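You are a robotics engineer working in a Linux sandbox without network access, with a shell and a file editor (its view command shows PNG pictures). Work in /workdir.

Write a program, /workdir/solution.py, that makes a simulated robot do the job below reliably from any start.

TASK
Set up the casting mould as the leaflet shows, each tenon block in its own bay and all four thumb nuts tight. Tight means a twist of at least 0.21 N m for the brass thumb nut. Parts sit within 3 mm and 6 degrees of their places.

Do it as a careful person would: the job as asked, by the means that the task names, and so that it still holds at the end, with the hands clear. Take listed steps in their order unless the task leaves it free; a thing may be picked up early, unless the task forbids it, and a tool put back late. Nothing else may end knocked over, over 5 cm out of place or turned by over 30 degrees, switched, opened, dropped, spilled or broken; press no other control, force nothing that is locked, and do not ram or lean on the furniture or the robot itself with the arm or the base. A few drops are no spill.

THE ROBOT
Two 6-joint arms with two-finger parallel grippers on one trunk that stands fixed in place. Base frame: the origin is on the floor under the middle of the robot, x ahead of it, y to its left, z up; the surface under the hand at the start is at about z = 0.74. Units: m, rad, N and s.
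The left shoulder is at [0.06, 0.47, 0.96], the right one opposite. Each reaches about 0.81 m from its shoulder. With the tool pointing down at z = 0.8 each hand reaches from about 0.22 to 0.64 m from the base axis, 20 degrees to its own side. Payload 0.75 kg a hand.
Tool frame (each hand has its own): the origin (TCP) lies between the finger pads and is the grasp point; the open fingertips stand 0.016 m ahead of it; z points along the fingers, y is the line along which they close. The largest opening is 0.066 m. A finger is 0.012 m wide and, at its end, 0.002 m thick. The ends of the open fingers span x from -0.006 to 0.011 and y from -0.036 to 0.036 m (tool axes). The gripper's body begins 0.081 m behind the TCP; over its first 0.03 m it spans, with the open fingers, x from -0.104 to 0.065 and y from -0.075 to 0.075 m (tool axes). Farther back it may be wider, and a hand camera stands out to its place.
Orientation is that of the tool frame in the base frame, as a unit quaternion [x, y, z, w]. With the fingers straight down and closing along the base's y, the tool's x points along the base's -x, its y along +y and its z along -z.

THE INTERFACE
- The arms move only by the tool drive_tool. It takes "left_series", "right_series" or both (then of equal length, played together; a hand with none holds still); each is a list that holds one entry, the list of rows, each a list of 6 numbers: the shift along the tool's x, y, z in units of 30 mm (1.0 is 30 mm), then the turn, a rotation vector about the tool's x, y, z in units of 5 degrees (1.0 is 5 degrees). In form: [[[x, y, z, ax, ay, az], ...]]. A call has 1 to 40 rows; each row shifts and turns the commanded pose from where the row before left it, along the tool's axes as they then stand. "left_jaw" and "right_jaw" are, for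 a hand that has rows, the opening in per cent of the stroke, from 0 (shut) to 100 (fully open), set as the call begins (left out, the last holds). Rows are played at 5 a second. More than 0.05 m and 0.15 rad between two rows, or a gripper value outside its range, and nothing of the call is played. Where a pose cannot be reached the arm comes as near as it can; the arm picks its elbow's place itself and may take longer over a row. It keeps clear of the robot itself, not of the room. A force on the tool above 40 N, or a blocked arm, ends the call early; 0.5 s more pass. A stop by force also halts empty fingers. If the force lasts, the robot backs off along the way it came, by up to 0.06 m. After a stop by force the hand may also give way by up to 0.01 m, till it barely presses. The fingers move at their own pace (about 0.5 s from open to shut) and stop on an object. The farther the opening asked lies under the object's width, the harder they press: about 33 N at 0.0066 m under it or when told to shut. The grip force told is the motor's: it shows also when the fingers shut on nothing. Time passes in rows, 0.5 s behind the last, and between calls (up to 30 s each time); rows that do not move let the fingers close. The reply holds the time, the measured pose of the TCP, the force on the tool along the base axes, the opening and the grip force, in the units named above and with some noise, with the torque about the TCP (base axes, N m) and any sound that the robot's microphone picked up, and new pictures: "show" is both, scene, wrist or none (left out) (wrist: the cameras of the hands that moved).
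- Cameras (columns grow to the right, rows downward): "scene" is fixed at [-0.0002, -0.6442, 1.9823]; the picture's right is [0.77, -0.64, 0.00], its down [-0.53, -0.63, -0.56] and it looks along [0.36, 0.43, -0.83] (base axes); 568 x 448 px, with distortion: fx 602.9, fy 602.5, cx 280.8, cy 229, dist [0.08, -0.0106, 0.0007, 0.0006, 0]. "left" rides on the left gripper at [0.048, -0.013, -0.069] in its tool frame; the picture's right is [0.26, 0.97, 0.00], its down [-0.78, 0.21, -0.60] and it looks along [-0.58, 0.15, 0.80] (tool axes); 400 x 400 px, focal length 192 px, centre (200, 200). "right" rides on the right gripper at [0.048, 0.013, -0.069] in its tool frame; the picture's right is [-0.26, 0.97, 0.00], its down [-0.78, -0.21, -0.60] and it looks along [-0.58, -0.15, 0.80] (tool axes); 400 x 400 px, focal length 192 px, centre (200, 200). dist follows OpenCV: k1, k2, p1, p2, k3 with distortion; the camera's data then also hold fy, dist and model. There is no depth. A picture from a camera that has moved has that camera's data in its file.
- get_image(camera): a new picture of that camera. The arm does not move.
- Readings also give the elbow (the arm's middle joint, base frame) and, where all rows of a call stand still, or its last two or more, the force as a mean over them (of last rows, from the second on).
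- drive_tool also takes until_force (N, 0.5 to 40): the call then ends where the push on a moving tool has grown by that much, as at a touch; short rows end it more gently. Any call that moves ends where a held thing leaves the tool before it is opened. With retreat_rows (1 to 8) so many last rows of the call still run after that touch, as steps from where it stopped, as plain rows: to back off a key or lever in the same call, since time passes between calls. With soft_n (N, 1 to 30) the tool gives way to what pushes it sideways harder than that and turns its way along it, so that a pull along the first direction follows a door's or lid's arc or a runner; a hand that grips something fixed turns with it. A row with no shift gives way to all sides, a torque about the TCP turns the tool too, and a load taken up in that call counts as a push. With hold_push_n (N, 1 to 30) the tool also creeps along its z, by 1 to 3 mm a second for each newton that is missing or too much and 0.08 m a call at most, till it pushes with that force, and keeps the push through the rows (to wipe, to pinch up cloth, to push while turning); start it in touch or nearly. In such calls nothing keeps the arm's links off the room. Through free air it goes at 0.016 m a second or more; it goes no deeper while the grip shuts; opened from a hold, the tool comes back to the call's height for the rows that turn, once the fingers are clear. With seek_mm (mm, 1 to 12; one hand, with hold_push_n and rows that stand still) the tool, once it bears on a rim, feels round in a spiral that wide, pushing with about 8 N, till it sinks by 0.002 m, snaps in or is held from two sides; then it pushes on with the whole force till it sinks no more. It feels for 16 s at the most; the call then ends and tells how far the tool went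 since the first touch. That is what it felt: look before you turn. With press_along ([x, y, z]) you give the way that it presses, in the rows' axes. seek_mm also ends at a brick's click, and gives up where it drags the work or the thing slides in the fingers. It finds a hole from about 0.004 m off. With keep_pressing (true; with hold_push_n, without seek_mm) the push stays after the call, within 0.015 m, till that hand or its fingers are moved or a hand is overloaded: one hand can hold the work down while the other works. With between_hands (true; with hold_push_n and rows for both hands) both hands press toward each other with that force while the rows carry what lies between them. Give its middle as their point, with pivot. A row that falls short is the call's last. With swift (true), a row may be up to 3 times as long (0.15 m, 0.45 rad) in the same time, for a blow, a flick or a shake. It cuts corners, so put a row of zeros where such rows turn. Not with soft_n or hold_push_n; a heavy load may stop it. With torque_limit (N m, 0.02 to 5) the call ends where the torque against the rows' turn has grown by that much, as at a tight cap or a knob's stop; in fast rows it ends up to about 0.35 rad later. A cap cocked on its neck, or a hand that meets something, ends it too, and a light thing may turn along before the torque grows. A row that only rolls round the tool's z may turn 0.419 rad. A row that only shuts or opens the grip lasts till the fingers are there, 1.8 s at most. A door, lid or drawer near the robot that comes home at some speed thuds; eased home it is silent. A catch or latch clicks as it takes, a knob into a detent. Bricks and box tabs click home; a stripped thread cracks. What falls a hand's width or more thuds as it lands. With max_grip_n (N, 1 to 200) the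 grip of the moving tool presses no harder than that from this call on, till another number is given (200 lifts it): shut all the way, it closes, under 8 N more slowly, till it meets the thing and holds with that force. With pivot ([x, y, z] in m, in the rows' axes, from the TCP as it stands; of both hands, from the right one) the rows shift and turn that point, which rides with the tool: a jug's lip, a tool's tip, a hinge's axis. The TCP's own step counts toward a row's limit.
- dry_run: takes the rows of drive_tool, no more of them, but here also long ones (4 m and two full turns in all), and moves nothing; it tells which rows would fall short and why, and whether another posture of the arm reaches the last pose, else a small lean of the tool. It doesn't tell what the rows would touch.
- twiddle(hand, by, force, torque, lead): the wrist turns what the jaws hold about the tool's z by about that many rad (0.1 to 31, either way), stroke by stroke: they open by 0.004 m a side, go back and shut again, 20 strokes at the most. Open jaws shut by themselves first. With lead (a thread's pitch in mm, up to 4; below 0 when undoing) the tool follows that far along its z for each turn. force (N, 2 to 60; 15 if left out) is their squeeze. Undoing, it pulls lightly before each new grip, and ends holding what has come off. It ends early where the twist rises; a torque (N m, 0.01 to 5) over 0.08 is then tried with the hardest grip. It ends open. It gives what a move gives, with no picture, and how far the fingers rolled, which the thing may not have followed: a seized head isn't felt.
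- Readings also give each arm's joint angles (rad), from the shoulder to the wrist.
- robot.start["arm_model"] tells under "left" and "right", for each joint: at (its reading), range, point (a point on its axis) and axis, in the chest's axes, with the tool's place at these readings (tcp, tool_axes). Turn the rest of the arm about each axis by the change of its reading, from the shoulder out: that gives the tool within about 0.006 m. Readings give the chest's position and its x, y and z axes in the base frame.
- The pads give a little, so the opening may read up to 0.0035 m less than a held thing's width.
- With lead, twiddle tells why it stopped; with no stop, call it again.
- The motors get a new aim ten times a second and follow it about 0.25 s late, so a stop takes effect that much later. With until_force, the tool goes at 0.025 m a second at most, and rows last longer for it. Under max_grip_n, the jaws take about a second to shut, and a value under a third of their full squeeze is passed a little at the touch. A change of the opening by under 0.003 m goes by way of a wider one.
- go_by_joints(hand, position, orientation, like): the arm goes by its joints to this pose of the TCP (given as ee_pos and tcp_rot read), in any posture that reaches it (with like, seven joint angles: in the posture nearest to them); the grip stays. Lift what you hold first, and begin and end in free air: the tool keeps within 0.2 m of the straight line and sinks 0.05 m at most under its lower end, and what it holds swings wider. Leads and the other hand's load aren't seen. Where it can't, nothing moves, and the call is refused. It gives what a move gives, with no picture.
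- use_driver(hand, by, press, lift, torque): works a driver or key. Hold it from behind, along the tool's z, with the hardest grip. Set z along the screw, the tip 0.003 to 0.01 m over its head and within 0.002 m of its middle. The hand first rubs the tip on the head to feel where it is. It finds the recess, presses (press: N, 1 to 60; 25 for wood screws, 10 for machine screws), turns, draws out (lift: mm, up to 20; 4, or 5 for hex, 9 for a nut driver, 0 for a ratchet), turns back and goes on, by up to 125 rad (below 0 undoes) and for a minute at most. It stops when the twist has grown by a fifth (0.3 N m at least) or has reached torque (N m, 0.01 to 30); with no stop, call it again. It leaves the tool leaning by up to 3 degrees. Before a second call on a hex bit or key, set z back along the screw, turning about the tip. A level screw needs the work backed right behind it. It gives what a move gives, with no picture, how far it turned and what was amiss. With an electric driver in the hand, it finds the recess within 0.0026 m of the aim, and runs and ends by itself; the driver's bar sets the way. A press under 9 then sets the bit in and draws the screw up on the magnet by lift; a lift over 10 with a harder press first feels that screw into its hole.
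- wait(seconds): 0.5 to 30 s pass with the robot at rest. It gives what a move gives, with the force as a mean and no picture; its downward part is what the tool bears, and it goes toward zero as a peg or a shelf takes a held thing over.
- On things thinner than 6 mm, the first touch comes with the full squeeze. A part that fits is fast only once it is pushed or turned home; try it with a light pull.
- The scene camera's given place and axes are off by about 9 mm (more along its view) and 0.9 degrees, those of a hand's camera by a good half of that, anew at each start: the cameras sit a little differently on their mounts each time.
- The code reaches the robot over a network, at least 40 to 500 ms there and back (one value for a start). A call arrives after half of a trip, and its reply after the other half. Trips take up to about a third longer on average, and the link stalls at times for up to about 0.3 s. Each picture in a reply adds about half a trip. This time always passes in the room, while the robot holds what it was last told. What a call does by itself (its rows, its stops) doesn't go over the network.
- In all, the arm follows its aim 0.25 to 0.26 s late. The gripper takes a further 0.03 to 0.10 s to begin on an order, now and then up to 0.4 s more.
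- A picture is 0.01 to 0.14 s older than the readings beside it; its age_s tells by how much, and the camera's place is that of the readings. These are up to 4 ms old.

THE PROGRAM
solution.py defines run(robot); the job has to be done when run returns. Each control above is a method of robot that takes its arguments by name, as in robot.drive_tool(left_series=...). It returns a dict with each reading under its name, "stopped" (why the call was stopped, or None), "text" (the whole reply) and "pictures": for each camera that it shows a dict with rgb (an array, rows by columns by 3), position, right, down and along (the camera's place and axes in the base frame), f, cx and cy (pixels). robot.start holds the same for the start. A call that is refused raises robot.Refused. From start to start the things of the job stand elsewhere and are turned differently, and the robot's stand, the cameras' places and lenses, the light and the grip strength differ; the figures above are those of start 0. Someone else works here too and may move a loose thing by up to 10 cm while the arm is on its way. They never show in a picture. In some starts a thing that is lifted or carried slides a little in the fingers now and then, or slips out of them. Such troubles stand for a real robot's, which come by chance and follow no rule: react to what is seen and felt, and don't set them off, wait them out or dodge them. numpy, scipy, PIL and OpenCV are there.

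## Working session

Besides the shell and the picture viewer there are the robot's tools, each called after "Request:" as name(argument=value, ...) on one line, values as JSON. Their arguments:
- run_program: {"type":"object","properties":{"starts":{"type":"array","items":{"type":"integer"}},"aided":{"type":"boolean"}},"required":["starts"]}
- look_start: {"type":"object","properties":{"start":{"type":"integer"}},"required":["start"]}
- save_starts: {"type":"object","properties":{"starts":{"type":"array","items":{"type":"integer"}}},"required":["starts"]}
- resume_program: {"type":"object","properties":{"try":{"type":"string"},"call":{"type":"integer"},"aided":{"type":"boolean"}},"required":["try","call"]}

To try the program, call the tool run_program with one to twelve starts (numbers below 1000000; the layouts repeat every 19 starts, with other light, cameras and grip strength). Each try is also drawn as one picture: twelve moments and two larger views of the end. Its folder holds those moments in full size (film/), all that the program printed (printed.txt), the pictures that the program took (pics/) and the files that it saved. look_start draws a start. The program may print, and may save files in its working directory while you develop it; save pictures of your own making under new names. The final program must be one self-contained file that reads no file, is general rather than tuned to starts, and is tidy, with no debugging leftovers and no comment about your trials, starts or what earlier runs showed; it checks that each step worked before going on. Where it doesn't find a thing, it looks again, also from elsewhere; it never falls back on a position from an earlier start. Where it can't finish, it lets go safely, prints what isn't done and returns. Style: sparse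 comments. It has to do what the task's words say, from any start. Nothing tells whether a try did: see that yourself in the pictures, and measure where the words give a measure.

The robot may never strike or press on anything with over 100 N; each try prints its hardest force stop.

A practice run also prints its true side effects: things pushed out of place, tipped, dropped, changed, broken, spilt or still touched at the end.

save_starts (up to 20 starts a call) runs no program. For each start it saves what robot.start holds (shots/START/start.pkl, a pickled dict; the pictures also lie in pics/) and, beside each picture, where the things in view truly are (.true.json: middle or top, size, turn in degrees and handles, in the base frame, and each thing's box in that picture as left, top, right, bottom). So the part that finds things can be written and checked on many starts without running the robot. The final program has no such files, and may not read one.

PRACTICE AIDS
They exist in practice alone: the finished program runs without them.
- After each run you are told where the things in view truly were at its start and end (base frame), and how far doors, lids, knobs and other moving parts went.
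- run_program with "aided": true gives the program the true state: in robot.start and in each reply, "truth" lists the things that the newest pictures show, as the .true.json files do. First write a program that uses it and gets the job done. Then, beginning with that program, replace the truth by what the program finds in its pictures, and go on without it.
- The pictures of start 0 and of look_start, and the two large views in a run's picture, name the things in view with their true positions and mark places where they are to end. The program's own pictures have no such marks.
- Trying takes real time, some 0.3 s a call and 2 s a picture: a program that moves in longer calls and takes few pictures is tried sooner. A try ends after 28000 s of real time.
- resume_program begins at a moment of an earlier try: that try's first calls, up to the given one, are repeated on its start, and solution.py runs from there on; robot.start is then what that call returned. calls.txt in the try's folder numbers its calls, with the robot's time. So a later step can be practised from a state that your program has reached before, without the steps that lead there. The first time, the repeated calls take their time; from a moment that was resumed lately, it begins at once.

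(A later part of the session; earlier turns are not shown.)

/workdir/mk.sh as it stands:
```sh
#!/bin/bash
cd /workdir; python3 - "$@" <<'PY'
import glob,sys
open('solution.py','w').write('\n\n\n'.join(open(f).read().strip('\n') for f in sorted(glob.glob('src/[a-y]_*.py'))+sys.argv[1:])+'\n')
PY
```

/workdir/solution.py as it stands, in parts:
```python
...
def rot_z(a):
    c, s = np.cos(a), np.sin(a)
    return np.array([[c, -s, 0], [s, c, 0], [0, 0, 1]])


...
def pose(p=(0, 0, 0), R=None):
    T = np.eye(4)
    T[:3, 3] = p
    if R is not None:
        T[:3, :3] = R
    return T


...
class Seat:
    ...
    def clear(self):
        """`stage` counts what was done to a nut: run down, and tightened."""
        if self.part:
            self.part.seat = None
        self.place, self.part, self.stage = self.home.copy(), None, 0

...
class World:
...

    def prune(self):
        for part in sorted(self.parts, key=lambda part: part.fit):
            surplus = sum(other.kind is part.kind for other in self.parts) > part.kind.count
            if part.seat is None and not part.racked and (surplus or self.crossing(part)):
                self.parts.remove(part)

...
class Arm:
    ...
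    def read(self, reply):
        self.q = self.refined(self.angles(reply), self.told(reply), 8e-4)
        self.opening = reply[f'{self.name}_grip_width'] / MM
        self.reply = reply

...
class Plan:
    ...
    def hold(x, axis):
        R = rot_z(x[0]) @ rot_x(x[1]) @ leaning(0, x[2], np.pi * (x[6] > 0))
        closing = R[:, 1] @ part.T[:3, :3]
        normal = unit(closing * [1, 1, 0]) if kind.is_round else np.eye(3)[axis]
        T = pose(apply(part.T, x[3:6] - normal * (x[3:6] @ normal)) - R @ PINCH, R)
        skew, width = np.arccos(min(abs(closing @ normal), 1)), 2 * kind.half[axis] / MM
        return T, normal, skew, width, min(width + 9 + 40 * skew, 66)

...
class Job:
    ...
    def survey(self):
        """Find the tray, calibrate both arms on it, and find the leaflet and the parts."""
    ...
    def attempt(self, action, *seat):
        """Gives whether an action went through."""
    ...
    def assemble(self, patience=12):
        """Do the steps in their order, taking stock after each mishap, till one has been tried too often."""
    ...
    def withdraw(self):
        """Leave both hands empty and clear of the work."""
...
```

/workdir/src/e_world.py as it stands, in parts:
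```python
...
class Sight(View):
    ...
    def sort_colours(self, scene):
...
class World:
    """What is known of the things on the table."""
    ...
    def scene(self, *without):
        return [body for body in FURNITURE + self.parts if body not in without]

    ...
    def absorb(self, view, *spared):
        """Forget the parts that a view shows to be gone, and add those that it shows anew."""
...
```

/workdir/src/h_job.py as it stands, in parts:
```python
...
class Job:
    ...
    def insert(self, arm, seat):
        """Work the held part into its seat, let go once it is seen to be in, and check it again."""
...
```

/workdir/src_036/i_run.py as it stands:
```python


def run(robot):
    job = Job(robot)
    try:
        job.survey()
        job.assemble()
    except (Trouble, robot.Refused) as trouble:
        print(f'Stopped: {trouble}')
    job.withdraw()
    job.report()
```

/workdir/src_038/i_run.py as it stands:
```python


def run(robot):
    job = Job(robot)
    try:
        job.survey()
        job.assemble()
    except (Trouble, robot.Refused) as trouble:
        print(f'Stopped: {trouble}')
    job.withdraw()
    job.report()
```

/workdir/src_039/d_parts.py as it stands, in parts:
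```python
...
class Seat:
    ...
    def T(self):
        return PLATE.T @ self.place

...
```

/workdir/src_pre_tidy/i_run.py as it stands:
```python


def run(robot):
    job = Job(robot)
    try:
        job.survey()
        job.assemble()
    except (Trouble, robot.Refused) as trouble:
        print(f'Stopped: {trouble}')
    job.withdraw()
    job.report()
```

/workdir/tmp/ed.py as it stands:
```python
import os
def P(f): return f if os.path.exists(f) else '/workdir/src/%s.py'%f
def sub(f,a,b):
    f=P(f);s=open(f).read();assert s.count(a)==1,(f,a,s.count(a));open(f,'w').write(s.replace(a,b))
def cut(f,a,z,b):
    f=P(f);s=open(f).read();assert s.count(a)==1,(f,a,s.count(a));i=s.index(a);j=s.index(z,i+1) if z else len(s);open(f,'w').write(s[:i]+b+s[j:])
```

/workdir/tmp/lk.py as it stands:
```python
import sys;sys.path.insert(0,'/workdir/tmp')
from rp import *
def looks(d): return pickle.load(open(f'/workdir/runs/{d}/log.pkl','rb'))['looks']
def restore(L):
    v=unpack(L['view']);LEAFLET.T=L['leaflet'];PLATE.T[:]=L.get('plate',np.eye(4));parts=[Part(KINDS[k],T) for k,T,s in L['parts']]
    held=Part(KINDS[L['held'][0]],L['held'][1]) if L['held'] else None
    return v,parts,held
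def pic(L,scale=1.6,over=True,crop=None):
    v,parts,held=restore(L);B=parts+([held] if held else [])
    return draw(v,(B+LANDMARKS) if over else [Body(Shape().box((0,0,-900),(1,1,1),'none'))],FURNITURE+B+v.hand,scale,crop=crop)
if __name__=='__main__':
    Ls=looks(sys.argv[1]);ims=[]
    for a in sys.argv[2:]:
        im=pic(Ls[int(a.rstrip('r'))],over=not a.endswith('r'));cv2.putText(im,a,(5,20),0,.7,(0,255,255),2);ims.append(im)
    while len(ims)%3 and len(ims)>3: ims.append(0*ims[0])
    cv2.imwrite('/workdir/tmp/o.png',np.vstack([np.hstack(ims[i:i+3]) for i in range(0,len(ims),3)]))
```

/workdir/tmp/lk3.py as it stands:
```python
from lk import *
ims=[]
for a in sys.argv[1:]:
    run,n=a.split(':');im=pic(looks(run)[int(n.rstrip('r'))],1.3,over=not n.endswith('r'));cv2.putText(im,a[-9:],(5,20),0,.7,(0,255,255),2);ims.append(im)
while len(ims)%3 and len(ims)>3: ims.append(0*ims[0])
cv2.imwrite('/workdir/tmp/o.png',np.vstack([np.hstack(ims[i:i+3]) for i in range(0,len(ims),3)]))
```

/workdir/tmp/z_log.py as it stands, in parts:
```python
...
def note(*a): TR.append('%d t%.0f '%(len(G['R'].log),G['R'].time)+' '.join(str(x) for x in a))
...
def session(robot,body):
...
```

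```bash
cd /workdir; for s in 1901 1902 1907; do echo == $s; grep -E "confirm|plan |taken" runs/040_start$s/trace.txt | cut -c1-170 | head -9; done; echo; grep -E "plan end" runs/038_start58/trace.txt runs/038_start45/trace.txt| cut -c1-170; head -4 runs/040_start1906/trace.txt | cut -c1-200; grep -n "class Body" -A8 src/b_shapes.py
```

```text
== 1901
29 t40 plan end wall [86.0, 255.0, 23.0] tilt0 left c2.5 lean0 [0.0, -0.0, 8.0] stop
31 t53  confirm True fit0.43 [-0.6, 0.4, 0.1][-0.3, -0.2, 179.9]
31 t53 plan end wall [86.0, 256.0, 23.0] tilt0 left c2.4 lean0 [-0.0, -0.0, 8.0] stop
33 t62  confirm True fit0.37 [0.2, -0.4, 0.4][-0.0, -0.1, -0.1]
40 t72  taken [-1.1, -0.2, 0.9][-0.6, -0.1, 0.2]
54 t100 plan end wall [-185.0, 38.0, 11.0] tilt0 right c0.3 lean20 [-0.0, -0.0, 8.0] direct
56 t104  confirm True fit0.53 [-0.9, 0.3, 0.3][0.2, 0.1, 0.4]
63 t114  taken [-0.7, 0.2, -0.6][-0.1, 0.2, 0.2]
78 t138 plan end wall [133.0, 255.0, 23.0] tilt0 left c1.8 lean7 [8.0, -0.0, 8.0] direct
== 1902
29 t41 plan end wall [86.0, 255.0, 23.0] tilt0 left c0.4 lean20 [-8.0, 0.0, 8.0] direct
31 t55  confirm True fit0.43 [-0.2, -0.2, 0.1][-0.3, -0.0, 179.8]
31 t55 plan end wall [86.0, 255.0, 23.0] tilt0 left c0.4 lean20 [-8.0, -0.0, 8.0] direct
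33 t62  confirm True fit0.39 [-0.1, 0.4, 0.3][0.1, -0.1, 0.0]
43 t77  taken [0.0, -0.0, -0.5][0.2, -0.3, -0.2]
64 t113 plan end wall [133.0, 256.0, 23.0] tilt0 left c0.4 lean10 [0.0, 0.0, 8.0] direct
66 t117  confirm True fit0.27 [2.6, 69.2, 4.6][-1.5, -1.7, 0.6]
66 t117 plan end wall [136.0, 325.0, 28.0] tilt2 left c0.2 lean2 [-0.0, -0.0, 8.0] direct
68 t119  confirm True fit0.46 [-1.8, 15.7, -4.5][-0.5, -178.2, 2.3]
== 1907
29 t39 plan end wall [87.0, 256.0, 22.0] tilt0 left c3.3 lean30 [-8.0, 0.0, 8.0] stop
31 t51  confirm True fit0.43 [-0.5, 0.7, 0.3][-0.1, -0.1, 179.8]
31 t51 plan end wall [86.0, 256.0, 23.0] tilt0 left c3.3 lean30 [8.0, 0.0, 8.0] stop
33 t54  confirm True fit0.44 [0.0, 0.1, -0.2][-0.0, -0.0, 0.0]
42 t67  taken [0.2, -1.0, -0.1][-0.5, 0.2, 0.0]
56 t94 plan end wall [-224.0, 117.0, 11.0] tilt0 right c0.6 lean30 [0.0, 0.0, 8.0] direct
58 t98  confirm True fit0.55 [-0.0, -0.9, 0.2][0.2, 0.0, 0.1]
72 t118  taken [0.4, -0.0, 0.3][-0.2, -0.2, 0.2]
88 t143 plan end wall [133.0, 256.0, 23.0] tilt0 left c5.5 lean31 [-39.0, 0.0, 8.0] stop

runs/038_start58/trace.txt:115 t193 plan end wall [86.0, 255.0, 23.0] tilt0 left c2.4 lean0 [-0.0, -0.0, 8.0] stop
runs/038_start58/trace.txt:133 t226 plan end wall [-186.0, 38.0, 11.0] tilt0 right c0.3 lean20 [-0.0, -0.0, 8.0] direct
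runs/038_start58/trace.txt:159 t269 plan end wall [133.0, 255.0, 23.0] tilt0 left c1.2 lean20 [8.0, -0.0, 15.0] direct
runs/038_start45/trace.txt:134 t224 plan end wall [86.0, 255.0, 23.0] tilt0 left c3.3 lean30 [8.0, 0.0, 8.0] stop
runs/038_start45/trace.txt:153 t259 plan end wall [-224.0, 117.0, 11.0] tilt0 right c0.6 lean30 [-0.0, 0.0, 8.0] direct
runs/038_start45/trace.txt:179 t303 plan end wall [133.0, 255.0, 23.0] tilt0 left c3.9 lean31 [8.0, -0.0, 15.0] direct
29 t50 survey [6, 6] [1, 1, 1, 2, 4, 2, 4, 4]
29 t50 SNAP end wall at (0, -83) mm on the plate
29 t50 plan end wall [86.0, 255.0, 23.0] tilt0 left c1.1 lean40 [-8.0, 0.0, 8.0] direct
31 t60  look#0 cam [0.6] dr [0.5] pl [0.2, 0.6, 0.3]
67:class Body:
68-    def __init__(self, shape, T=None):
69-        self.shape, self.T = shape, np.eye(4) if T is None else T
70-
71-
72-def cast(bodies, origin, rays):
73-    """First hit of each ray: its parameter, the material, the surface normal and the body's index."""
74-    count = len(rays)
75-    depth, material = np.full(count, np.inf), np.zeros(count, int)
```

```bash
cd /workdir; cat src/i_run.py; sed -n 4,8p runs/040_start1906/trace.txt | cut -c1-200; python3 - <<'E'
import sys;sys.path.insert(0,'/workdir/tmp')
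from lk import *
L=looks('040_start1906')[0];v,parts,held=restore(L);W=World();W.parts=parts
v.sort_colours(W.scene())
for p in parts:
    if p.kind in (BAY_WALL,END_WALL): p.racked=True
before=list(parts);W.absorb(v)
for p in W.parts: print(p.kind.name,(p.T[:3,3]*1e3).round(),round(p.fit,2),p not in before)
print([ (p.kind.name,(p.T[:3,3]*1e3).round()) for p in before if p not in W.parts])
E
python3 tmp/lk3.py 040_start1906:0 040_start1906:0r
```

```text
def run(robot):
    job = Job(robot)
    if any(job.attempt(job.survey) for _ in range(3)):
        job.assemble()
    job.withdraw()
    job.report()
31 t60  look#0 cam [0.6] dr [0.5] pl [0.2, 0.6, 0.3]
31 t60  confirm True fit0.42 [0.4, 0.5, 0.3][-0.0, 179.9, 0.1]
31 t60 ^^
  File "solution.py", line 2869, in body
    job.attempt(job.fill,job.steps[1][0])
bay wall [-98. 255.  21.] 0.0 False
bay wall [-53. 255.  21.] 0.0 False
bay wall [ -8. 255.  21.] 0.0 False
bay wall [ 37. 255.  21.] 0.0 False
end wall [ 86. 255.  23.] 0.0 False
end wall [133. 256.  23.] 0.0 False
clamp bar [  15. -149.   16.] 0.0 False
thumb nut [-10. 142.   8.] 0.0 False
blue tenon block [ 224. -256.    4.] 0.0 False
green tenon block [  24. -249.   16.] 0.0 False
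washer [  97. -212.    4.] 0.0 False
washer [-266.  -90.   -7.] 0.0 False
thumb nut [-176.  269.   -4.] 0.0 False
red tenon block [-162. -377.    4.] 0.0 False
washer [-119. -432.   -7.] 0.0 False
washer [-160. -297.   -8.] 0.0 False
clamp bar [ 146. -469.   -6.] 0.0 False
thumb nut [ -50. -363.    8.] 0.0 False
thumb nut [-139. -210.    3.] 0.0 False
clamp bar [ -4. 103.  34.] 0.75 True
[]
```

View /workdir/tmp/o.png

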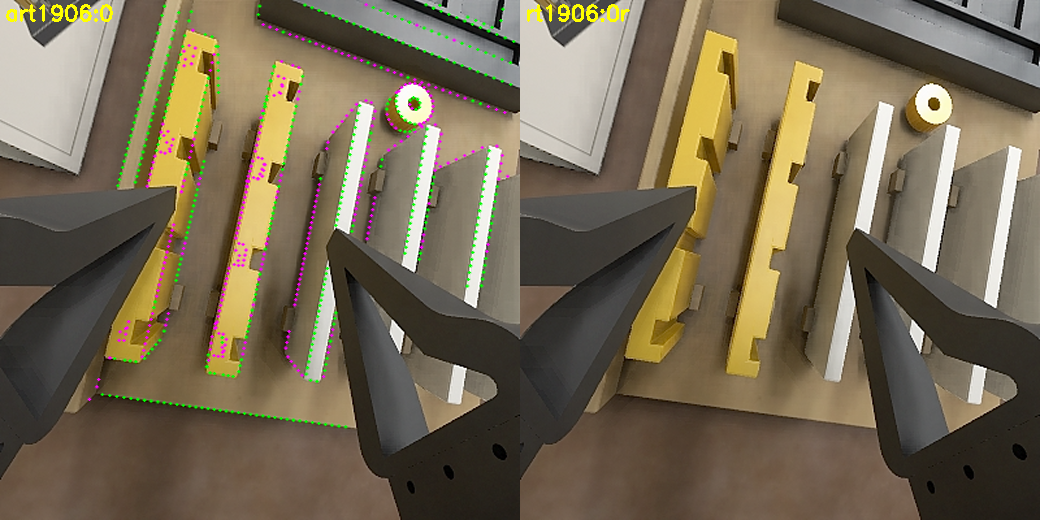

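```bash
cd /workdir/tmp; python3 - <<'E'
from ed import *
sub('e_world','''    def prune(self):
        for part in sorted(self.parts, key=lambda part: part.fit):
''','''    def prune(self):
        """Drop surplus and clashing parts, beginning with those that only one view has shown."""
        for part in sorted(self.parts, key=lambda part: (len(part.views) != 1, part.fit)):
''')
E
cat > x_flip.py <<'E'
G['cap']=1500
FLIP=pose(R=rot_z(np.pi))
def body(job):
    job.survey()
    job.to_do=lambda:[(job.fill,s) for s in job.steps[1]+job.steps[2][:1] if not s.part]
    a,b=job.steps[1]
    # first wall: really goes in backwards and is believed right
    a.home=a.home@FLIP;a.clear()
    for _ in range(6):
        if not a.part and not job.attempt(job.fill,a): job.attempt(job.recover)
    a.home=a.home@FLIP;a.place=a.home.copy();a.part.T=a.T.copy()
    # second wall: held backwards and believed right
    b.home=b.home@FLIP;b.clear();insert=job.insert
    def planted(arm,seat):
        if seat is b and not G.get('done'):
            G['done']=1;b.home=b.home@FLIP;b.clear();arm.grip=arm.grip@FLIP;arm.hold=arm.hold@FLIP;note('PHASE planted')
        insert(arm,seat)
    job.insert=planted
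    note('PHASE assemble')
    job.assemble()
    job.withdraw()
def run(robot): session(robot,body)
E
cd /workdir; ./mk.sh tmp/z_log.py tmp/x_flip.py; python3 -c "import ast;ast.parse(open('solution.py').read())"
```

```text
(no output)
```

Request:
run_program(starts=[1901,1902,1906,1907], aided=true)

```text
start 1901: the program ran to its end; ended at 485 s after 310 calls; force stops 0; side effects: none; picture: runs/041_start1901/film.png
truly, at the start (base frame, m): red tenon block middle [0.307, -0.15, 0.756], turned -5.0 degrees; green tenon block middle [0.391, -0.24, 0.768], turned 58.0 degrees; blue tenon block middle [0.521, -0.268, 0.768], turned -22.0 degrees; yellow end wall middle [0.581, 0.277, 0.775], turned -90.0 degrees; yellow end wall middle [0.628, 0.277, 0.775], turned -90.0 degrees; white bay wall middle [0.397, 0.277, 0.773], turned -90.0 degrees; white bay wall middle [0.442, 0.277, 0.773], turned -90.0 degrees; white bay wall middle [0.487, 0.277, 0.773], turned -90.0 degrees; white bay wall middle [0.532, 0.277, 0.773], turned -90.0 degrees; aluminium clamp bar middle [0.51, -0.127, 0.768], turned -90.0 degrees; aluminium clamp bar middle [0.51, -0.183, 0.768], turned -90.0 degrees; thick red washer middle [0.409, -0.327, 0.756], turned -58.0 degrees; thick red washer middle [0.497, -0.409, 0.744], turned 18.0 degrees; thick red washer middle [0.466, -0.333, 0.756], turned 65.0 degrees; thick red washer middle [0.425, -0.438, 0.744], turned -112.0 degrees; brass thumb nut middle [0.343, -0.377, 0.748], turned -104.0 degrees
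truly, at the end (base frame, m): red tenon block middle [0.307, -0.15, 0.756], turned -5.0 degrees; green tenon block middle [0.391, -0.24, 0.768], turned 58.0 degrees; blue tenon block middle [0.521, -0.268, 0.768], turned -22.0 degrees; yellow end wall middle [0.494, -0.061, 0.792], turned 180.0 degrees; yellow end wall middle [0.495, 0.105, 0.792], turned 0.0 degrees; white bay wall middle [0.397, 0.277, 0.773], turned -90.0 degrees; white bay wall middle [0.31, -0.021, 0.761], turned -90.0 degrees; white bay wall middle [0.563, 0.021, 0.795], turned -90.0 degrees; white bay wall middle [0.532, 0.277, 0.773], turned -90.0 degrees; aluminium clamp bar middle [0.51, -0.127, 0.768], turned -90.0 degrees; aluminium clamp bar middle [0.51, -0.183, 0.768], turned -90.0 degrees; thick red washer middle [0.409, -0.327, 0.756], turned -58.0 degrees; thick red washer middle [0.497, -0.409, 0.744], turned 18.0 degrees; thick red washer middle [0.466, -0.333, 0.756], turned 65.0 degrees; thick red washer middle [0.425, -0.438, 0.744], turned -112.0 degrees; brass thumb nut middle [0.343, -0.377, 0.748], turned -104.0 degrees
seated 3 stages [0, 0, 0, 0] troubles 1 cpu 42

start 1902: the program ran to its end; ended at 473 s after 295 calls; force stops 0; side effects: none; picture: runs/041_start1902/film.png
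truly, at the start (base frame, m): red tenon block middle [0.401, -0.195, 0.768], turned 93.0 degrees; green tenon block middle [0.46, -0.172, 0.768], turned -60.0 degrees; blue tenon block middle [0.701, -0.173, 0.756], turned -110.0 degrees; yellow end wall middle [0.581, 0.377, 0.775], turned -90.0 degrees; yellow end wall middle [0.629, 0.462, 0.775], turned -91.0 degrees; white bay wall middle [0.397, 0.377, 0.773], turned -90.0 degrees; white bay wall middle [0.442, 0.377, 0.773], turned -90.0 degrees; white bay wall middle [0.487, 0.377, 0.773], turned -90.0 degrees; white bay wall middle [0.532, 0.377, 0.773], turned -90.0 degrees; aluminium clamp bar middle [0.51, -0.027, 0.768], turned -90.0 degrees; aluminium clamp bar middle [0.562, -0.277, 0.746], turned 88.0 degrees; thick red washer middle [0.327, -0.14, 0.744], turned 8.0 degrees; thick red washer middle [0.539, -0.065, 0.756], turned -103.0 degrees; thick red washer middle [0.417, -0.097, 0.756], turned -11.0 degrees; thick red washer middle [0.564, -0.188, 0.756], turned -40.0 degrees; brass thumb nut middle [0.359, -0.024, 0.751], turned 128.0 degrees
truly, at the end (base frame, m): red tenon block middle [0.401, -0.195, 0.768], turned 93.0 degrees; green tenon block middle [0.46, -0.172, 0.768], turned -60.0 degrees; blue tenon block middle [0.701, -0.173, 0.756], turned -110.0 degrees; yellow end wall middle [0.495, 0.039, 0.792], turned 180.0 degrees; yellow end wall middle [0.495, 0.205, 0.792], turned 0.0 degrees; white bay wall middle [0.564, 0.122, 0.795], turned 90.0 degrees; white bay wall middle [0.442, 0.377, 0.773], turned -90.0 degrees; white bay wall middle [0.487, 0.377, 0.773], turned -90.0 degrees; white bay wall middle [0.532, 0.377, 0.773], turned -90.0 degrees; aluminium clamp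 bar middle [0.51, -0.027, 0.768], turned -90.0 degrees; aluminium clamp bar middle [0.562, -0.277, 0.746], turned 88.0 degrees; thick red washer middle [0.327, -0.14, 0.744], turned 8.0 degrees; thick red washer middle [0.539, -0.065, 0.756], turned -103.0 degrees; thick red washer middle [0.417, -0.097, 0.756], turned -11.0 degrees; thick red washer middle [0.564, -0.188, 0.756], turned -40.0 degrees; brass thumb nut middle [0.359, -0.024, 0.751], turned 129.0 degrees
seated 3 stages [0, 0, 0, 0] troubles 1 cpu 45

start 1906: the program ran to its end; ended at 1302 s after 619 calls; force stops 0; side effects: none; picture: runs/041_start1906/film.png
truly, at the start (base frame, m): red tenon block middle [0.333, -0.305, 0.756], turned 85.0 degrees; green tenon block middle [0.519, -0.177, 0.768], turned -40.0 degrees; blue tenon block middle [0.718, -0.184, 0.756], turned -59.0 degrees; yellow end wall middle [0.581, 0.327, 0.775], turned -90.0 degrees; yellow end wall middle [0.628, 0.327, 0.775], turned -90.0 degrees; white bay wall middle [0.397, 0.327, 0.773], turned -90.0 degrees; white bay wall middle [0.442, 0.327, 0.773], turned -90.0 degrees; white bay wall middle [0.487, 0.327, 0.773], turned -90.0 degrees; white bay wall middle [0.532, 0.327, 0.773], turned -90.0 degrees; aluminium clamp bar middle [0.51, -0.077, 0.768], turned -90.0 degrees; aluminium clamp bar middle [0.641, -0.397, 0.746], turned 96.0 degrees; thick red washer middle [0.376, -0.36, 0.744], turned 57.0 degrees; thick red washer middle [0.592, -0.14, 0.756], turned -158.0 degrees; thick red washer middle [0.229, -0.018, 0.744], turned -112.0 degrees; thick red washer middle [0.335, -0.225, 0.744], turned 11.0 degrees; brass thumb nut middle [0.445, -0.291, 0.76], turned 128.0 degrees
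truly, at the end (base frame, m): red tenon block middle [0.333, -0.305, 0.756], turned 85.0 degrees; green tenon block middle [0.519, -0.177, 0.768], turned -40.0 degrees; blue tenon block middle [0.718, -0.184, 0.756], turned -59.0 degrees; yellow end wall middle [0.483, 0.002, 0.792], turned -171.0 degrees; yellow end wall middle [0.457, 0.165, 0.792], turned -171.0 degrees; white bay wall middle [0.272, -0.216, 0.761], turned 60.0 degrees; white bay wall middle [0.442, 0.327, 0.773], turned -90.0 degrees; white bay wall middle [0.487, 0.327, 0.773], turned -90.0 degrees; white bay wall middle [0.539, 0.094, 0.795], turned -81.0 degrees; aluminium clamp bar middle [0.51, -0.077, 0.768], turned -90.0 degrees; aluminium clamp bar middle [0.641, -0.397, 0.746], turned 96.0 degrees; thick red washer middle [0.376, -0.36, 0.744], turned 57.0 degrees; thick red washer middle [0.592, -0.14, 0.756], turned -158.0 degrees; thick red washer middle [0.229, -0.018, 0.744], turned -112.0 degrees; thick red washer middle [0.335, -0.225, 0.744], turned 11.0 degrees; brass thumb nut middle [0.445, -0.291, 0.76], turned 128.0 degrees
seated 3 stages [0, 0, 0, 0] troubles 3 cpu 170

start 1907: the program ran to its end; ended at 411 s after 241 calls; force stops 0; side effects: none; picture: runs/041_start1907/film.png
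truly, at the start (base frame, m): red tenon block middle [0.378, -0.036, 0.756], turned 110.0 degrees; green tenon block middle [0.738, -0.293, 0.756], turned -76.0 degrees; blue tenon block middle [0.373, -0.219, 0.756], turned -4.0 degrees; yellow end wall middle [0.631, 0.277, 0.775], turned -90.0 degrees; yellow end wall middle [0.678, 0.277, 0.775], turned -90.0 degrees; white bay wall middle [0.447, 0.277, 0.773], turned -90.0 degrees; white bay wall middle [0.492, 0.277, 0.773], turned -90.0 degrees; white bay wall middle [0.537, 0.277, 0.773], turned -90.0 degrees; white bay wall middle [0.582, 0.277, 0.773], turned -90.0 degrees; aluminium clamp bar middle [0.56, -0.127, 0.768], turned -90.0 degrees; aluminium clamp bar middle [0.56, -0.183, 0.768], turned -90.0 degrees; thick red washer middle [0.504, -0.446, 0.744], turned 161.0 degrees; thick red washer middle [0.338, -0.346, 0.744], turned -175.0 degrees; thick red washer middle [0.599, -0.268, 0.756], turned 48.0 degrees; thick red washer middle [0.537, -0.387, 0.744], turned 57.0 degrees; brass thumb nut middle [0.372, -0.142, 0.748], turned 172.0 degrees
truly, at the end (base frame, m): red tenon block middle [0.378, -0.036, 0.756], turned 110.0 degrees; green tenon block middle [0.738, -0.293, 0.756], turned -76.0 degrees; blue tenon block middle [0.373, -0.219, 0.756], turned -4.0 degrees; yellow end wall middle [0.545, -0.061, 0.792], turned 180.0 degrees; yellow end wall middle [0.545, 0.105, 0.792], turned 0.0 degrees; white bay wall middle [0.614, 0.022, 0.795], turned -90.0 degrees; white bay wall middle [0.492, 0.277, 0.773], turned -90.0 degrees; white bay wall middle [0.537, 0.277, 0.773], turned -90.0 degrees; white bay wall middle [0.582, 0.277, 0.773], turned -90.0 degrees; aluminium clamp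 bar middle [0.56, -0.127, 0.768], turned -90.0 degrees; aluminium clamp bar middle [0.56, -0.183, 0.768], turned -90.0 degrees; thick red washer middle [0.504, -0.446, 0.744], turned 161.0 degrees; thick red washer middle [0.338, -0.346, 0.744], turned -175.0 degrees; thick red washer middle [0.599, -0.268, 0.756], turned 48.0 degrees; thick red washer middle [0.537, -0.387, 0.744], turned 57.0 degrees; brass thumb nut middle [0.372, -0.142, 0.748], turned 172.0 degrees
seated 3 stages [0, 0, 0, 0] troubles 1 cpu 40
```

```bash
cd /workdir; for s in 1901 1906; do echo == $s; grep -E "FLIPPED|PHASE|SEATED|plan |TROUBLE|SNAP|put down|HAND|search|insert" runs/041_start$s/trace.txt | cut -c1-170; done
```

```text
== 1901
29 t39 SNAP end wall at (0, -83) mm on the plate
29 t39 plan end wall [86.0, 255.0, 23.0] tilt0 left c2.5 lean0 [0.0, 0.0, 8.0] stop
39 t64 put down
47 t83 SNAP end wall at (0, -83) mm on the plate
47 t83 plan end wall [-185.0, 40.0, 11.0] tilt0 right c0.3 lean20 [0.0, 0.0, 8.0] direct
62 t107 insert end wall at (0, -83) mm on the plate
78 t134  SEATED end wall at (0, -83) mm on the plate [0.56, 0.56][0.64, 0.64] 
78 t134 PHASE assemble
78 t134 SNAP end wall at (0, 83) mm on the plate
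78 t134 plan end wall [133.0, 255.0, 23.0] tilt0 left c1.8 lean7 [-8.0, 0.0, 8.0] direct
88 t154 PHASE planted
88 t154 insert end wall at (0, 83) mm on the plate
93 t166   FLIPPED [-6.0, 83.0, 64.0] yaw-0 tilt3 2
109 t195  SEATED end wall at (0, 83) mm on the plate [0.51, 0.49][0.59, 0.58] 
109 t195 SNAP bay wall at (69, 0) mm on the plate
109 t195 plan bay wall [-53.0, 256.0, 21.0] tilt0 left c1.9 lean40 [36.0, 0.0, 7.0] direct
120 t218 insert bay wall at (69, 0) mm on the plate
224 t334 TROUBLE the bay wall does not go in
227 t338 put down
241 t370   FLIPPED [-0.0, -83.0, 40.0] yaw-180 tilt0 2
241 t370  NOT SEATED end wall at (0, -83) mm on the plate [0.37, 0.37][0.46, 0.46] [-0.0, 0.2, 0.1][-0.1, -0.0, -179.9] fit0.37
241 t370 SNAP end wall at (0, -83) mm on the plate
241 t370 plan end wall [-0.0, -83.0, 40.0] tilt0 right c2.9 lean10 [8.0, -0.0, 8.0] stop
251 t389 put down
259 t404 SNAP end wall at (0, -83) mm on the plate
259 t404 plan end wall [-224.0, -39.0, 11.0] tilt0 right c0.4 lean10 [-8.0, 0.0, 8.0] direct
268 t414 insert end wall at (0, -83) mm on the plate
283 t439  SEATED end wall at (0, -83) mm on the plate [0.59, 0.59][0.67, 0.67] 
283 t439 SNAP bay wall at (69, 0) mm on the plate
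283 t439 plan bay wall [-8.0, 256.0, 21.0] tilt0 left c1.9 lean40 [36.0, -0.0, 7.0] direct
294 t460 insert bay wall at (69, 0) mm on the plate
308 t476  SEATED bay wall at (69, 0) mm on the plate [0.75, 0.48][0.83, 0.5] 
== 1906
29 t49 SNAP end wall at (0, -83) mm on the plate
29 t49 plan end wall [86.0, 255.0, 23.0] tilt0 left c1.1 lean40 [8.0, 0.0, 8.0] direct
38 t73 insert end wall at (0, -83) mm on the plate
53 t106  SEATED end wall at (0, -83) mm on the plate [0.55, 0.55][0.63, 0.64] 
53 t106 PHASE assemble
53 t106 SNAP end wall at (0, 83) mm on the plate
53 t106 plan end wall [133.0, 255.0, 23.0] tilt0 left c1.4 lean7 [8.0, 0.0, 8.0] direct
63 t130 PHASE planted
63 t130 insert end wall at (0, 83) mm on the plate
67 t138   FLIPPED [-4.0, 83.0, 65.0] yaw-1 tilt2 2
82 t170  SEATED end wall at (0, 83) mm on the plate [0.57, 0.56][0.66, 0.65] 
82 t170 SNAP bay wall at (69, 0) mm on the plate
82 t170 plan bay wall [-98.0, 255.0, 21.0] tilt0 left c1.5 lean40 [24.0, 0.0, 14.0] direct
93 t196 insert bay wall at (69, 0) mm on the plate
131 t257  SEATED bay wall at (69, 0) mm on the plate [0.7, 0.31][0.78, 0.34] 
131 t257  NOT SEATED end wall at (0, -83) mm on the plate [0.1, 0.18, 0.58][0.14, 0.2, 0.69] [-0.6, -19.9, -9.9][-90.1, 0.5, -0.5] fit0.58
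131 t257  NOT SEATED end wall at (0, 83) mm on the plate [0.11, 0.28, 0.17][0.18, 0.38, 0.26] [-3.5, 3.8, 6.5][-10.5, -0.5, -0.8] fit0.28
131 t257 SNAP end wall at (0, -83) mm on the plate
131 t257 plan bay wall [69.0, -0.0, 43.0] tilt0 left c1.9 lean30 [46.0, -0.0, 7.0] direct
147 t291 TROUBLE the fingers did not get down round the bay wall
153 t306   FLIPPED [-41.0, 125.0, 30.0] yaw-172 tilt90 1
156 t316 search thumb nut
164 t333  searched [([-176.0, 269.0, -4.0], 0, 0.62), ([-139.0, -210.0, 3.0], 90, 0.46), ([-50.0, -363.0, 8.0], 0, 0.59), ([58.0, -67.0, 30.0], 70, 0.27)]
164 t333 SNAP end wall at (0, -83) mm on the plate
164 t333 plan bay wall [18.0, 20.0, 27.0] tilt90 left c16.6 lean5 [-0.0, 4.0, 0.0] stop
175 t368 HAND OVER left
186 t389 put down
195 t412 SNAP end wall at (0, -83) mm on the plate
195 t412 plan thumb nut [58.0, -67.0, 30.0] tilt70 left c2.3 lean41 [-0.0, -0.0, 4.0] direct
197 t423 plan end wall [-1.0, -103.0, 30.0] tilt90 right c16.2 lean11 [-0.0, -0.0, 0.0] stop
201 t450 plan end wall [-5.0, -89.0, 33.0] tilt88 right c16.3 lean18 [0.0, -0.0, -0.0] stop
211 t484 HAND OVER right
225 t514 insert end wall at (0, -83) mm on the plate
322 t674 TROUBLE the end wall cannot be put in as it is held
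324 t678 put down
340 t724 search thumb nut
361 t763  searched [([-176.0, 269.0, -4.0], 0, 0.62), ([-139.0, -210.0, 3.0], 90, 0.46), ([-50.0, -363.0, 8.0], 0, 0.59)]
361 t763 SNAP end wall at (0, -83) mm on the plate
361 t763 plan end wall [-182.0, 36.0, 11.0] tilt0 left c1.4 lean40 [-8.0, 0.0, 8.0] direct
371 t785 insert end wall at (0, -83) mm on the plate
473 t953 TROUBLE the end wall does not go in
475 t957 put down
491 t1000 search thumb nut
513 t1045  searched [([-176.0, 269.0, -4.0], 0, 0.62), ([-139.0, -210.0, 3.0], 90, 0.46), ([-50.0, -363.0, 8.0], 0, 0.59)]
513 t1045 SNAP end wall at (0, -83) mm on the plate
513 t1045 plan end wall [-225.0, -201.0, 11.0] tilt0 right c0.7 lean30 [0.0, 0.0, 8.0] direct
523 t1066 insert end wall at (0, -83) mm on the plate
538 t1096  SEATED end wall at (0, -83) mm on the plate [0.61, 0.61][0.69, 0.69] 
538 t1096 SNAP end wall at (0, 83) mm on the plate
538 t1096 plan end wall [-43.0, 124.0, 33.0] tilt87 left c16.2 lean12 [-0.0, 0.0, 0.0] stop
547 t1136 HAND OVER left
559 t1164 put down
568 t1185 SNAP end wall at (0, 83) mm on the plate
568 t1185 plan end wall [-224.0, -201.0, 11.0] tilt0 left c0.8 lean30 [8.0, -0.0, 8.0] direct
579 t1208 insert end wall at (0, 83) mm on the plate
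593 t1239  SEATED end wall at (0, 83) mm on the plate [0.55, 0.55][0.64, 0.64] 
593 t1239 SNAP bay wall at (69, 0) mm on the plate
593 t1239 plan bay wall [37.0, 255.0, 21.0] tilt1 left c0.5 lean20 [12.0, -0.0, 7.0] direct
602 t1257 insert bay wall at (69, 0) mm on the plate
617 t1290  SEATED bay wall at (69, 0) mm on the plate [0.71, 0.4][0.79, 0.44] 
```

```bash
cd /workdir; cat tmp/tr.sh; tmp/tr.sh 041_start1906 164 262 175
```

```text
#!/bin/bash
# tr.sh run from to
awk -v a=$2 -v b=$3 '$1+0>=a && $1+0<=b' /workdir/runs/$1/trace.txt | sed 's/, /,/g; s/ t[0-9]* / /; s/\.0,/,/g; s/\.0\]/]/g' | cut -c1-${4:-190}
164  look#43 cam [0.3] dr [0.1] pl [0.1,-0.1,0]
164  searched [([-176,269,-4],0,0.62),([-139,-210,3],90,0.46),([-50,-363,8],0,0.59),([58,-67,30],70,0.27)]
164 SNAP end wall at (0,-83) mm on the plate
164 plan bay wall [18,20,27] tilt90 left c16.6 lean5 [-0,4,0] stop
166  look#44 cam [0.22] dr [0] pl [0.1,-0.1,0]
166  confirm True fit0.74 [-0.3,0.2,0][-0,0,-0.1]
169  land [1.9,0.8]
175  look#45 cam [0.25] dr [0] pl [0.1,-0.1,0] held[0.79,0.79,0.79][0.88,0.88,0.88] [-0.4,-0.2,-0.1][0.1,0.1,0.3] at [17.7,19.8,87.2] w41.0
175  taken [-0.1,-0.2,-0.8][0,0.2,0.2]
175 HAND OVER left
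179  look#46 cam [0.42,0.2] dr [0.4,0] pl [0.1,-0.1,0] held[0.67,0.67,0.67][0.75,0.75,0.75] [0.8,-0.1,-0.8][-0.3,-0.1,-0] at [-201.1,-72,86.7] w41.0
180  land [1.1]
186  look#48 cam [0.19,0.28] dr [0,0] pl [0.1,-0.1,0] held[0.69,0.69,0.69][0.78,0.78,0.78] [0.8,-0,0.2][0.4,-0.1,-0.4] at [-200.4,-70.5,86.4] w9.2
186  handed False [24.7,-0.2,6.4] w9.2
186 put down
189  look#50 cam [0.55] dr [0.1] pl [0.1,-0.1,0] held[0.73,0.74,0.75][0.82,0.83,0.83] [-1.5,-0.2,1][-0.2,-0.4,-0.1] at [-223.8,-289.1,33.4] w9.2
191  land [3.1,1.8]
195 SNAP end wall at (0,-83) mm on the plate
195 plan thumb nut [58,-67,30] tilt70 left c2.3 lean41 [-0,-0,4] direct
197  look#51 cam [0.2] dr [0] pl [0.1,-0.1,0]
197  confirm False fit0.10 [-1.4,-3,16.5][69.6,7.4,0]
197 plan end wall [-1,-103,30] tilt90 right c16.2 lean11 [-0,-0,0] stop
201  look#52 cam [0.31] dr [0.3] pl [0.1,-0.1,0]
201  confirm True fit0.42 [-4.3,13.8,3.1][-1.9,4,7.4]
201 plan end wall [-5,-89,33] tilt88 right c16.3 lean18 [0,-0,-0] stop
203  look#53 cam [0.27] dr [0] pl [0.1,-0.1,0]
203  confirm True fit0.47 [-4,-0.7,-2.5][2.3,-3.8,0.8]
206  land [2.1,0.9]
211  look#54 cam [0.16] dr [0] pl [0.1,-0.1,0] held[0.69,0.69,0.69][0.78,0.78,0.79] [-0.2,0,0.7][-0.1,0.1,0.2] at [-8.2,-89.8,89.3] w46.1
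211  taken [-2.2,0,-0.2][-0.1,-0,0.2]
211 HAND OVER right
216  look#55 cam [0,0.11] dr [0,0] pl [0.1,-0.1,0] held[0.58,0.58,0.58][0.64,0.64,0.64] [0.3,-0.1,-0][-0.1,-0.1,0.1] at [-150,-76.1,144.3] w46.1
219  land [2.5,2.1,0.2]
225  look#57 cam [0.27,0] dr [0,0] pl [0.1,-0.1,0] held[0.46,0.46,0.46][0.53,0.53,0.53] [-1.3,-0.1,0.6][0,-0.2,0.1] at [-150,-77.5,143.5] w15.3
225  handed True [-7.1,-0.1,9.4] w15.3
225 insert end wall at (0,-83) mm on the plate
228  watch 2 [1,-284,171]
230  look#59 cam [0.24,0.29] dr [0,0] pl [0.1,-0.1,0] held[0.52,0.52,0.52][0.58,0.58,0.58] [0.4,-0.1,-0.2][0.1,0.1,0.1] at [1.5,-80.9,64.1] w15.3
230   sunk [-19.1,-19.2,-18.9,-19]
233  land [2.5,2,1.3]
234   peck 1 [3,-1.9,0.3][-0.4,-0.7,0]
236  look#61 cam [0.19,0.28] dr [0,0] pl [0.1,-0.1,0] held[0.53,0.54,0.54][0.6,0.6,0.6] [-0.1,0,0][-0.1,-1,0.2] at [3.1,-85,45.5] w15.3
236   sunk [-0.8,-0.7,-0.3,-0.2]
239  look#63 cam [0.21,0.28] dr [0,0] pl [0.1,-0.1,0] held[0.53,0.53,0.53][0.6,0.6,0.6] [0.4,-0.1,-0.4][0,0.3,-0] at [5,-83.2,52.1] w15.3
240  land [1.1]
241   peck 2 [3.2,-3.3,0.9][-1,-0.6,-0]
243  look#65 cam [0.2,0.28] dr [0,0] pl [0.1,-0.1,0] held[0.53,0.53,0.53][0.59,0.59,0.59] [-0.5,0.1,0.3][-0.1,-0.7,0] at [3.5,-86.5,45.6] w15.3
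243   sunk [-0.6,-0.3,-0.8,-0.5]
246  look#67 cam [0.21,0.28] dr [0,0] pl [0.1,-0.1,0] held[0.52,0.52,0.52][0.58,0.58,0.58] [0.2,-0.1,-0.2][0,0.2,-0.1] at [6.6,-84.8,53.2] w15.3
247  land [1.3]
248   peck 3 [3.9,-1.7,0.5][-0.1,-0.7,-0.1]
250  look#69 cam [0.21,0.28] dr [0,0] pl [0.1,-0.1,0] held[0.54,0.54,0.54][0.6,0.61,0.61] [-0.4,0.1,0.3][-0,-0.9,0.2] at [3.9,-85,45.1] w15.3
250   sunk [-0.2,-0.2,0,0]
253  look#71 cam [0.22,0.28] dr [0,0] pl [0.1,-0.1,0] held[0.53,0.53,0.53][0.59,0.59,0.59] [0.3,-0.1,-0.3][-0,0.2,-0.1] at [3.6,-85.2,51.1] w15.3
254  land [1.1]
255   peck 0 [5.3,-0.4,0.7][-0.3,-0.4,-0.3]
257  look#73 cam [0.23,0.28] dr [0,0] pl [0.1,-0.1,0] held[0.53,0.54,0.54][0.6,0.6,0.6] [-0.5,0.2,0.4][-0.2,-0.7,0.2] at [5.6,-83.4,45.1] w15.3
257   sunk [-0.4,-0.4,0.1,0.2]
260  look#75 cam [0.22,0.29] dr [0,0] pl [0.1,-0.1,0] held[0.54,0.54,0.54][0.6,0.6,0.6] [0.3,-0.1,-0.3][0,0.2,-0] at [8.5,-81.3,52.8] w15.3
261  land [1.2]
262   peck 1 [4,-1.8,0.5][-0.5,-0.8,0.1]
```

```bash
cd /workdir; tmp/tr.sh 041_start1906 120 163 190; grep -o "^[0-9]* t[0-9]*  look#[0-9]* cam [^d]*dr [^p]*pl [^]]*]" runs/041_start1906/trace.txt | awk '$1>322 && $1<530' | sed 's/dr [^p]*//' | awk 'NR%4==0'; python3 tmp/lk3.py 041_start1906:32 041_start1906:34 041_start1906:36 041_start1906:38 041_start1906:39 041_start1906:40
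```

```text
122  look#32 cam [0.59,0.5] dr [0.8,0.4] pl [-0.3,0,0.1] held[0.59,0.59,0.59][0.64,0.63,0.64] [0.2,-0,-0.4][-0.1,0.1,-0.1] at [71.7,1.5,96] w9.2
122   slots [68.7,-0.1] -0.22 ['[-0.4,0,0][1,0,0]','[0.5,0.2,0][0,0,-0.1]']
123  land [1.1]
124   peck 0 [0.4,1.9,-6.4][0.1,-0.2,0.2]
126  look#34 cam [0.61,0.44] dr [0.7,0.1] pl [-0,0.1,0.1] held[0.65,0.65,0.65][0.72,0.72,0.72] [-0.6,0.1,0.6][0.1,0.1,0] at [69.3,1.9,76.8] w9.2
126   sunk [7.1,7.2,7.2,7.3]
126   in [7.1,7.2,7.2,7.3] y 1.9 sway -0.2
131  look#36 cam [0.58,0.44] dr [0.2,0.1] pl [0,-0,0]
131  SEATED bay wall at (69,0) mm on the plate [0.7,0.31][0.78,0.34] 
131  NOT SEATED end wall at (0,-83) mm on the plate [0.1,0.18,0.58][0.14,0.2,0.69] [-0.6,-19.9,-9.9][-90.1,0.5,-0.5] fit0.58
131  NOT SEATED end wall at (0,83) mm on the plate [0.11,0.28,0.17][0.18,0.38,0.26] [-3.5,3.8,6.5][-10.5,-0.5,-0.8] fit0.28
131 SNAP end wall at (0,-83) mm on the plate
131 plan bay wall [69,-0,43] tilt0 left c1.9 lean30 [46,-0,7] direct
134  look#38 cam [0.62] dr [0.2] pl [0.1,-0.1,0]
134  confirm True fit0.82 [0.3,0.3,-0.1][-0,-0,0.3]
139  land [12.1,8.6,5.8,3.8]
147 TROUBLE the fingers did not get down round the bay wall
147 recover
153  look#39 cam [0.28] dr [0] pl [0.1,-0.1,0]
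153   FLIPPED [-41,125,30] yaw-172 tilt90 1
156  look#40 cam [0.19] dr [0] pl [0.1,-0.1,0]
156 search thumb nut
158  look#41 cam [0.26] dr [0] pl [0.1,-0.1,0]
162  look#42 cam [0.27] dr [0] pl [0.1,-0.1,0]
340 t724  look#112 cam [0.28] pl [-8.5, 14.7, 9.4]
348 t738  look#116 cam [0.37] pl [-7.7, 15.0, 9.4]
359 t760  look#120 cam [0.61] pl [-10.7, 14.3, 9.4]
376 t805  look#124 cam [0.39, 0.44] pl [-8.8, 14.5, 9.4]
394 t835  look#132 cam [0.29, 0.38] pl [-9.2, 15.4, 8.6]
410 t860  look#140 cam [0.38, 0.39] pl [-10.1, 14.2, 9.5]
424 t881  look#148 cam [0.38, 0.38] pl [-10.4, 14.1, 9.7]
438 t902  look#156 cam [0.4, 0.38] pl [-10.5, 14.1, 9.4]
452 t922  look#164 cam [0.33, 0.39] pl [-10.5, 14.3, 9.5]
466 t943  look#172 cam [0.39, 0.37] pl [-10.5, 14.5, 9.9]
479 t973  look#179 cam [0.0] pl [-9.7, 14.3, 9.6]
496 t1012  look#183 cam [0.66] pl [-25.3, 12.1, 9.5]
505 t1029  look#187 cam [0.5] pl [-25.2, 12.0, 9.3]
516 t1054  look#191 cam [0.48] pl [-25.6, 11.7, 9.4]
```

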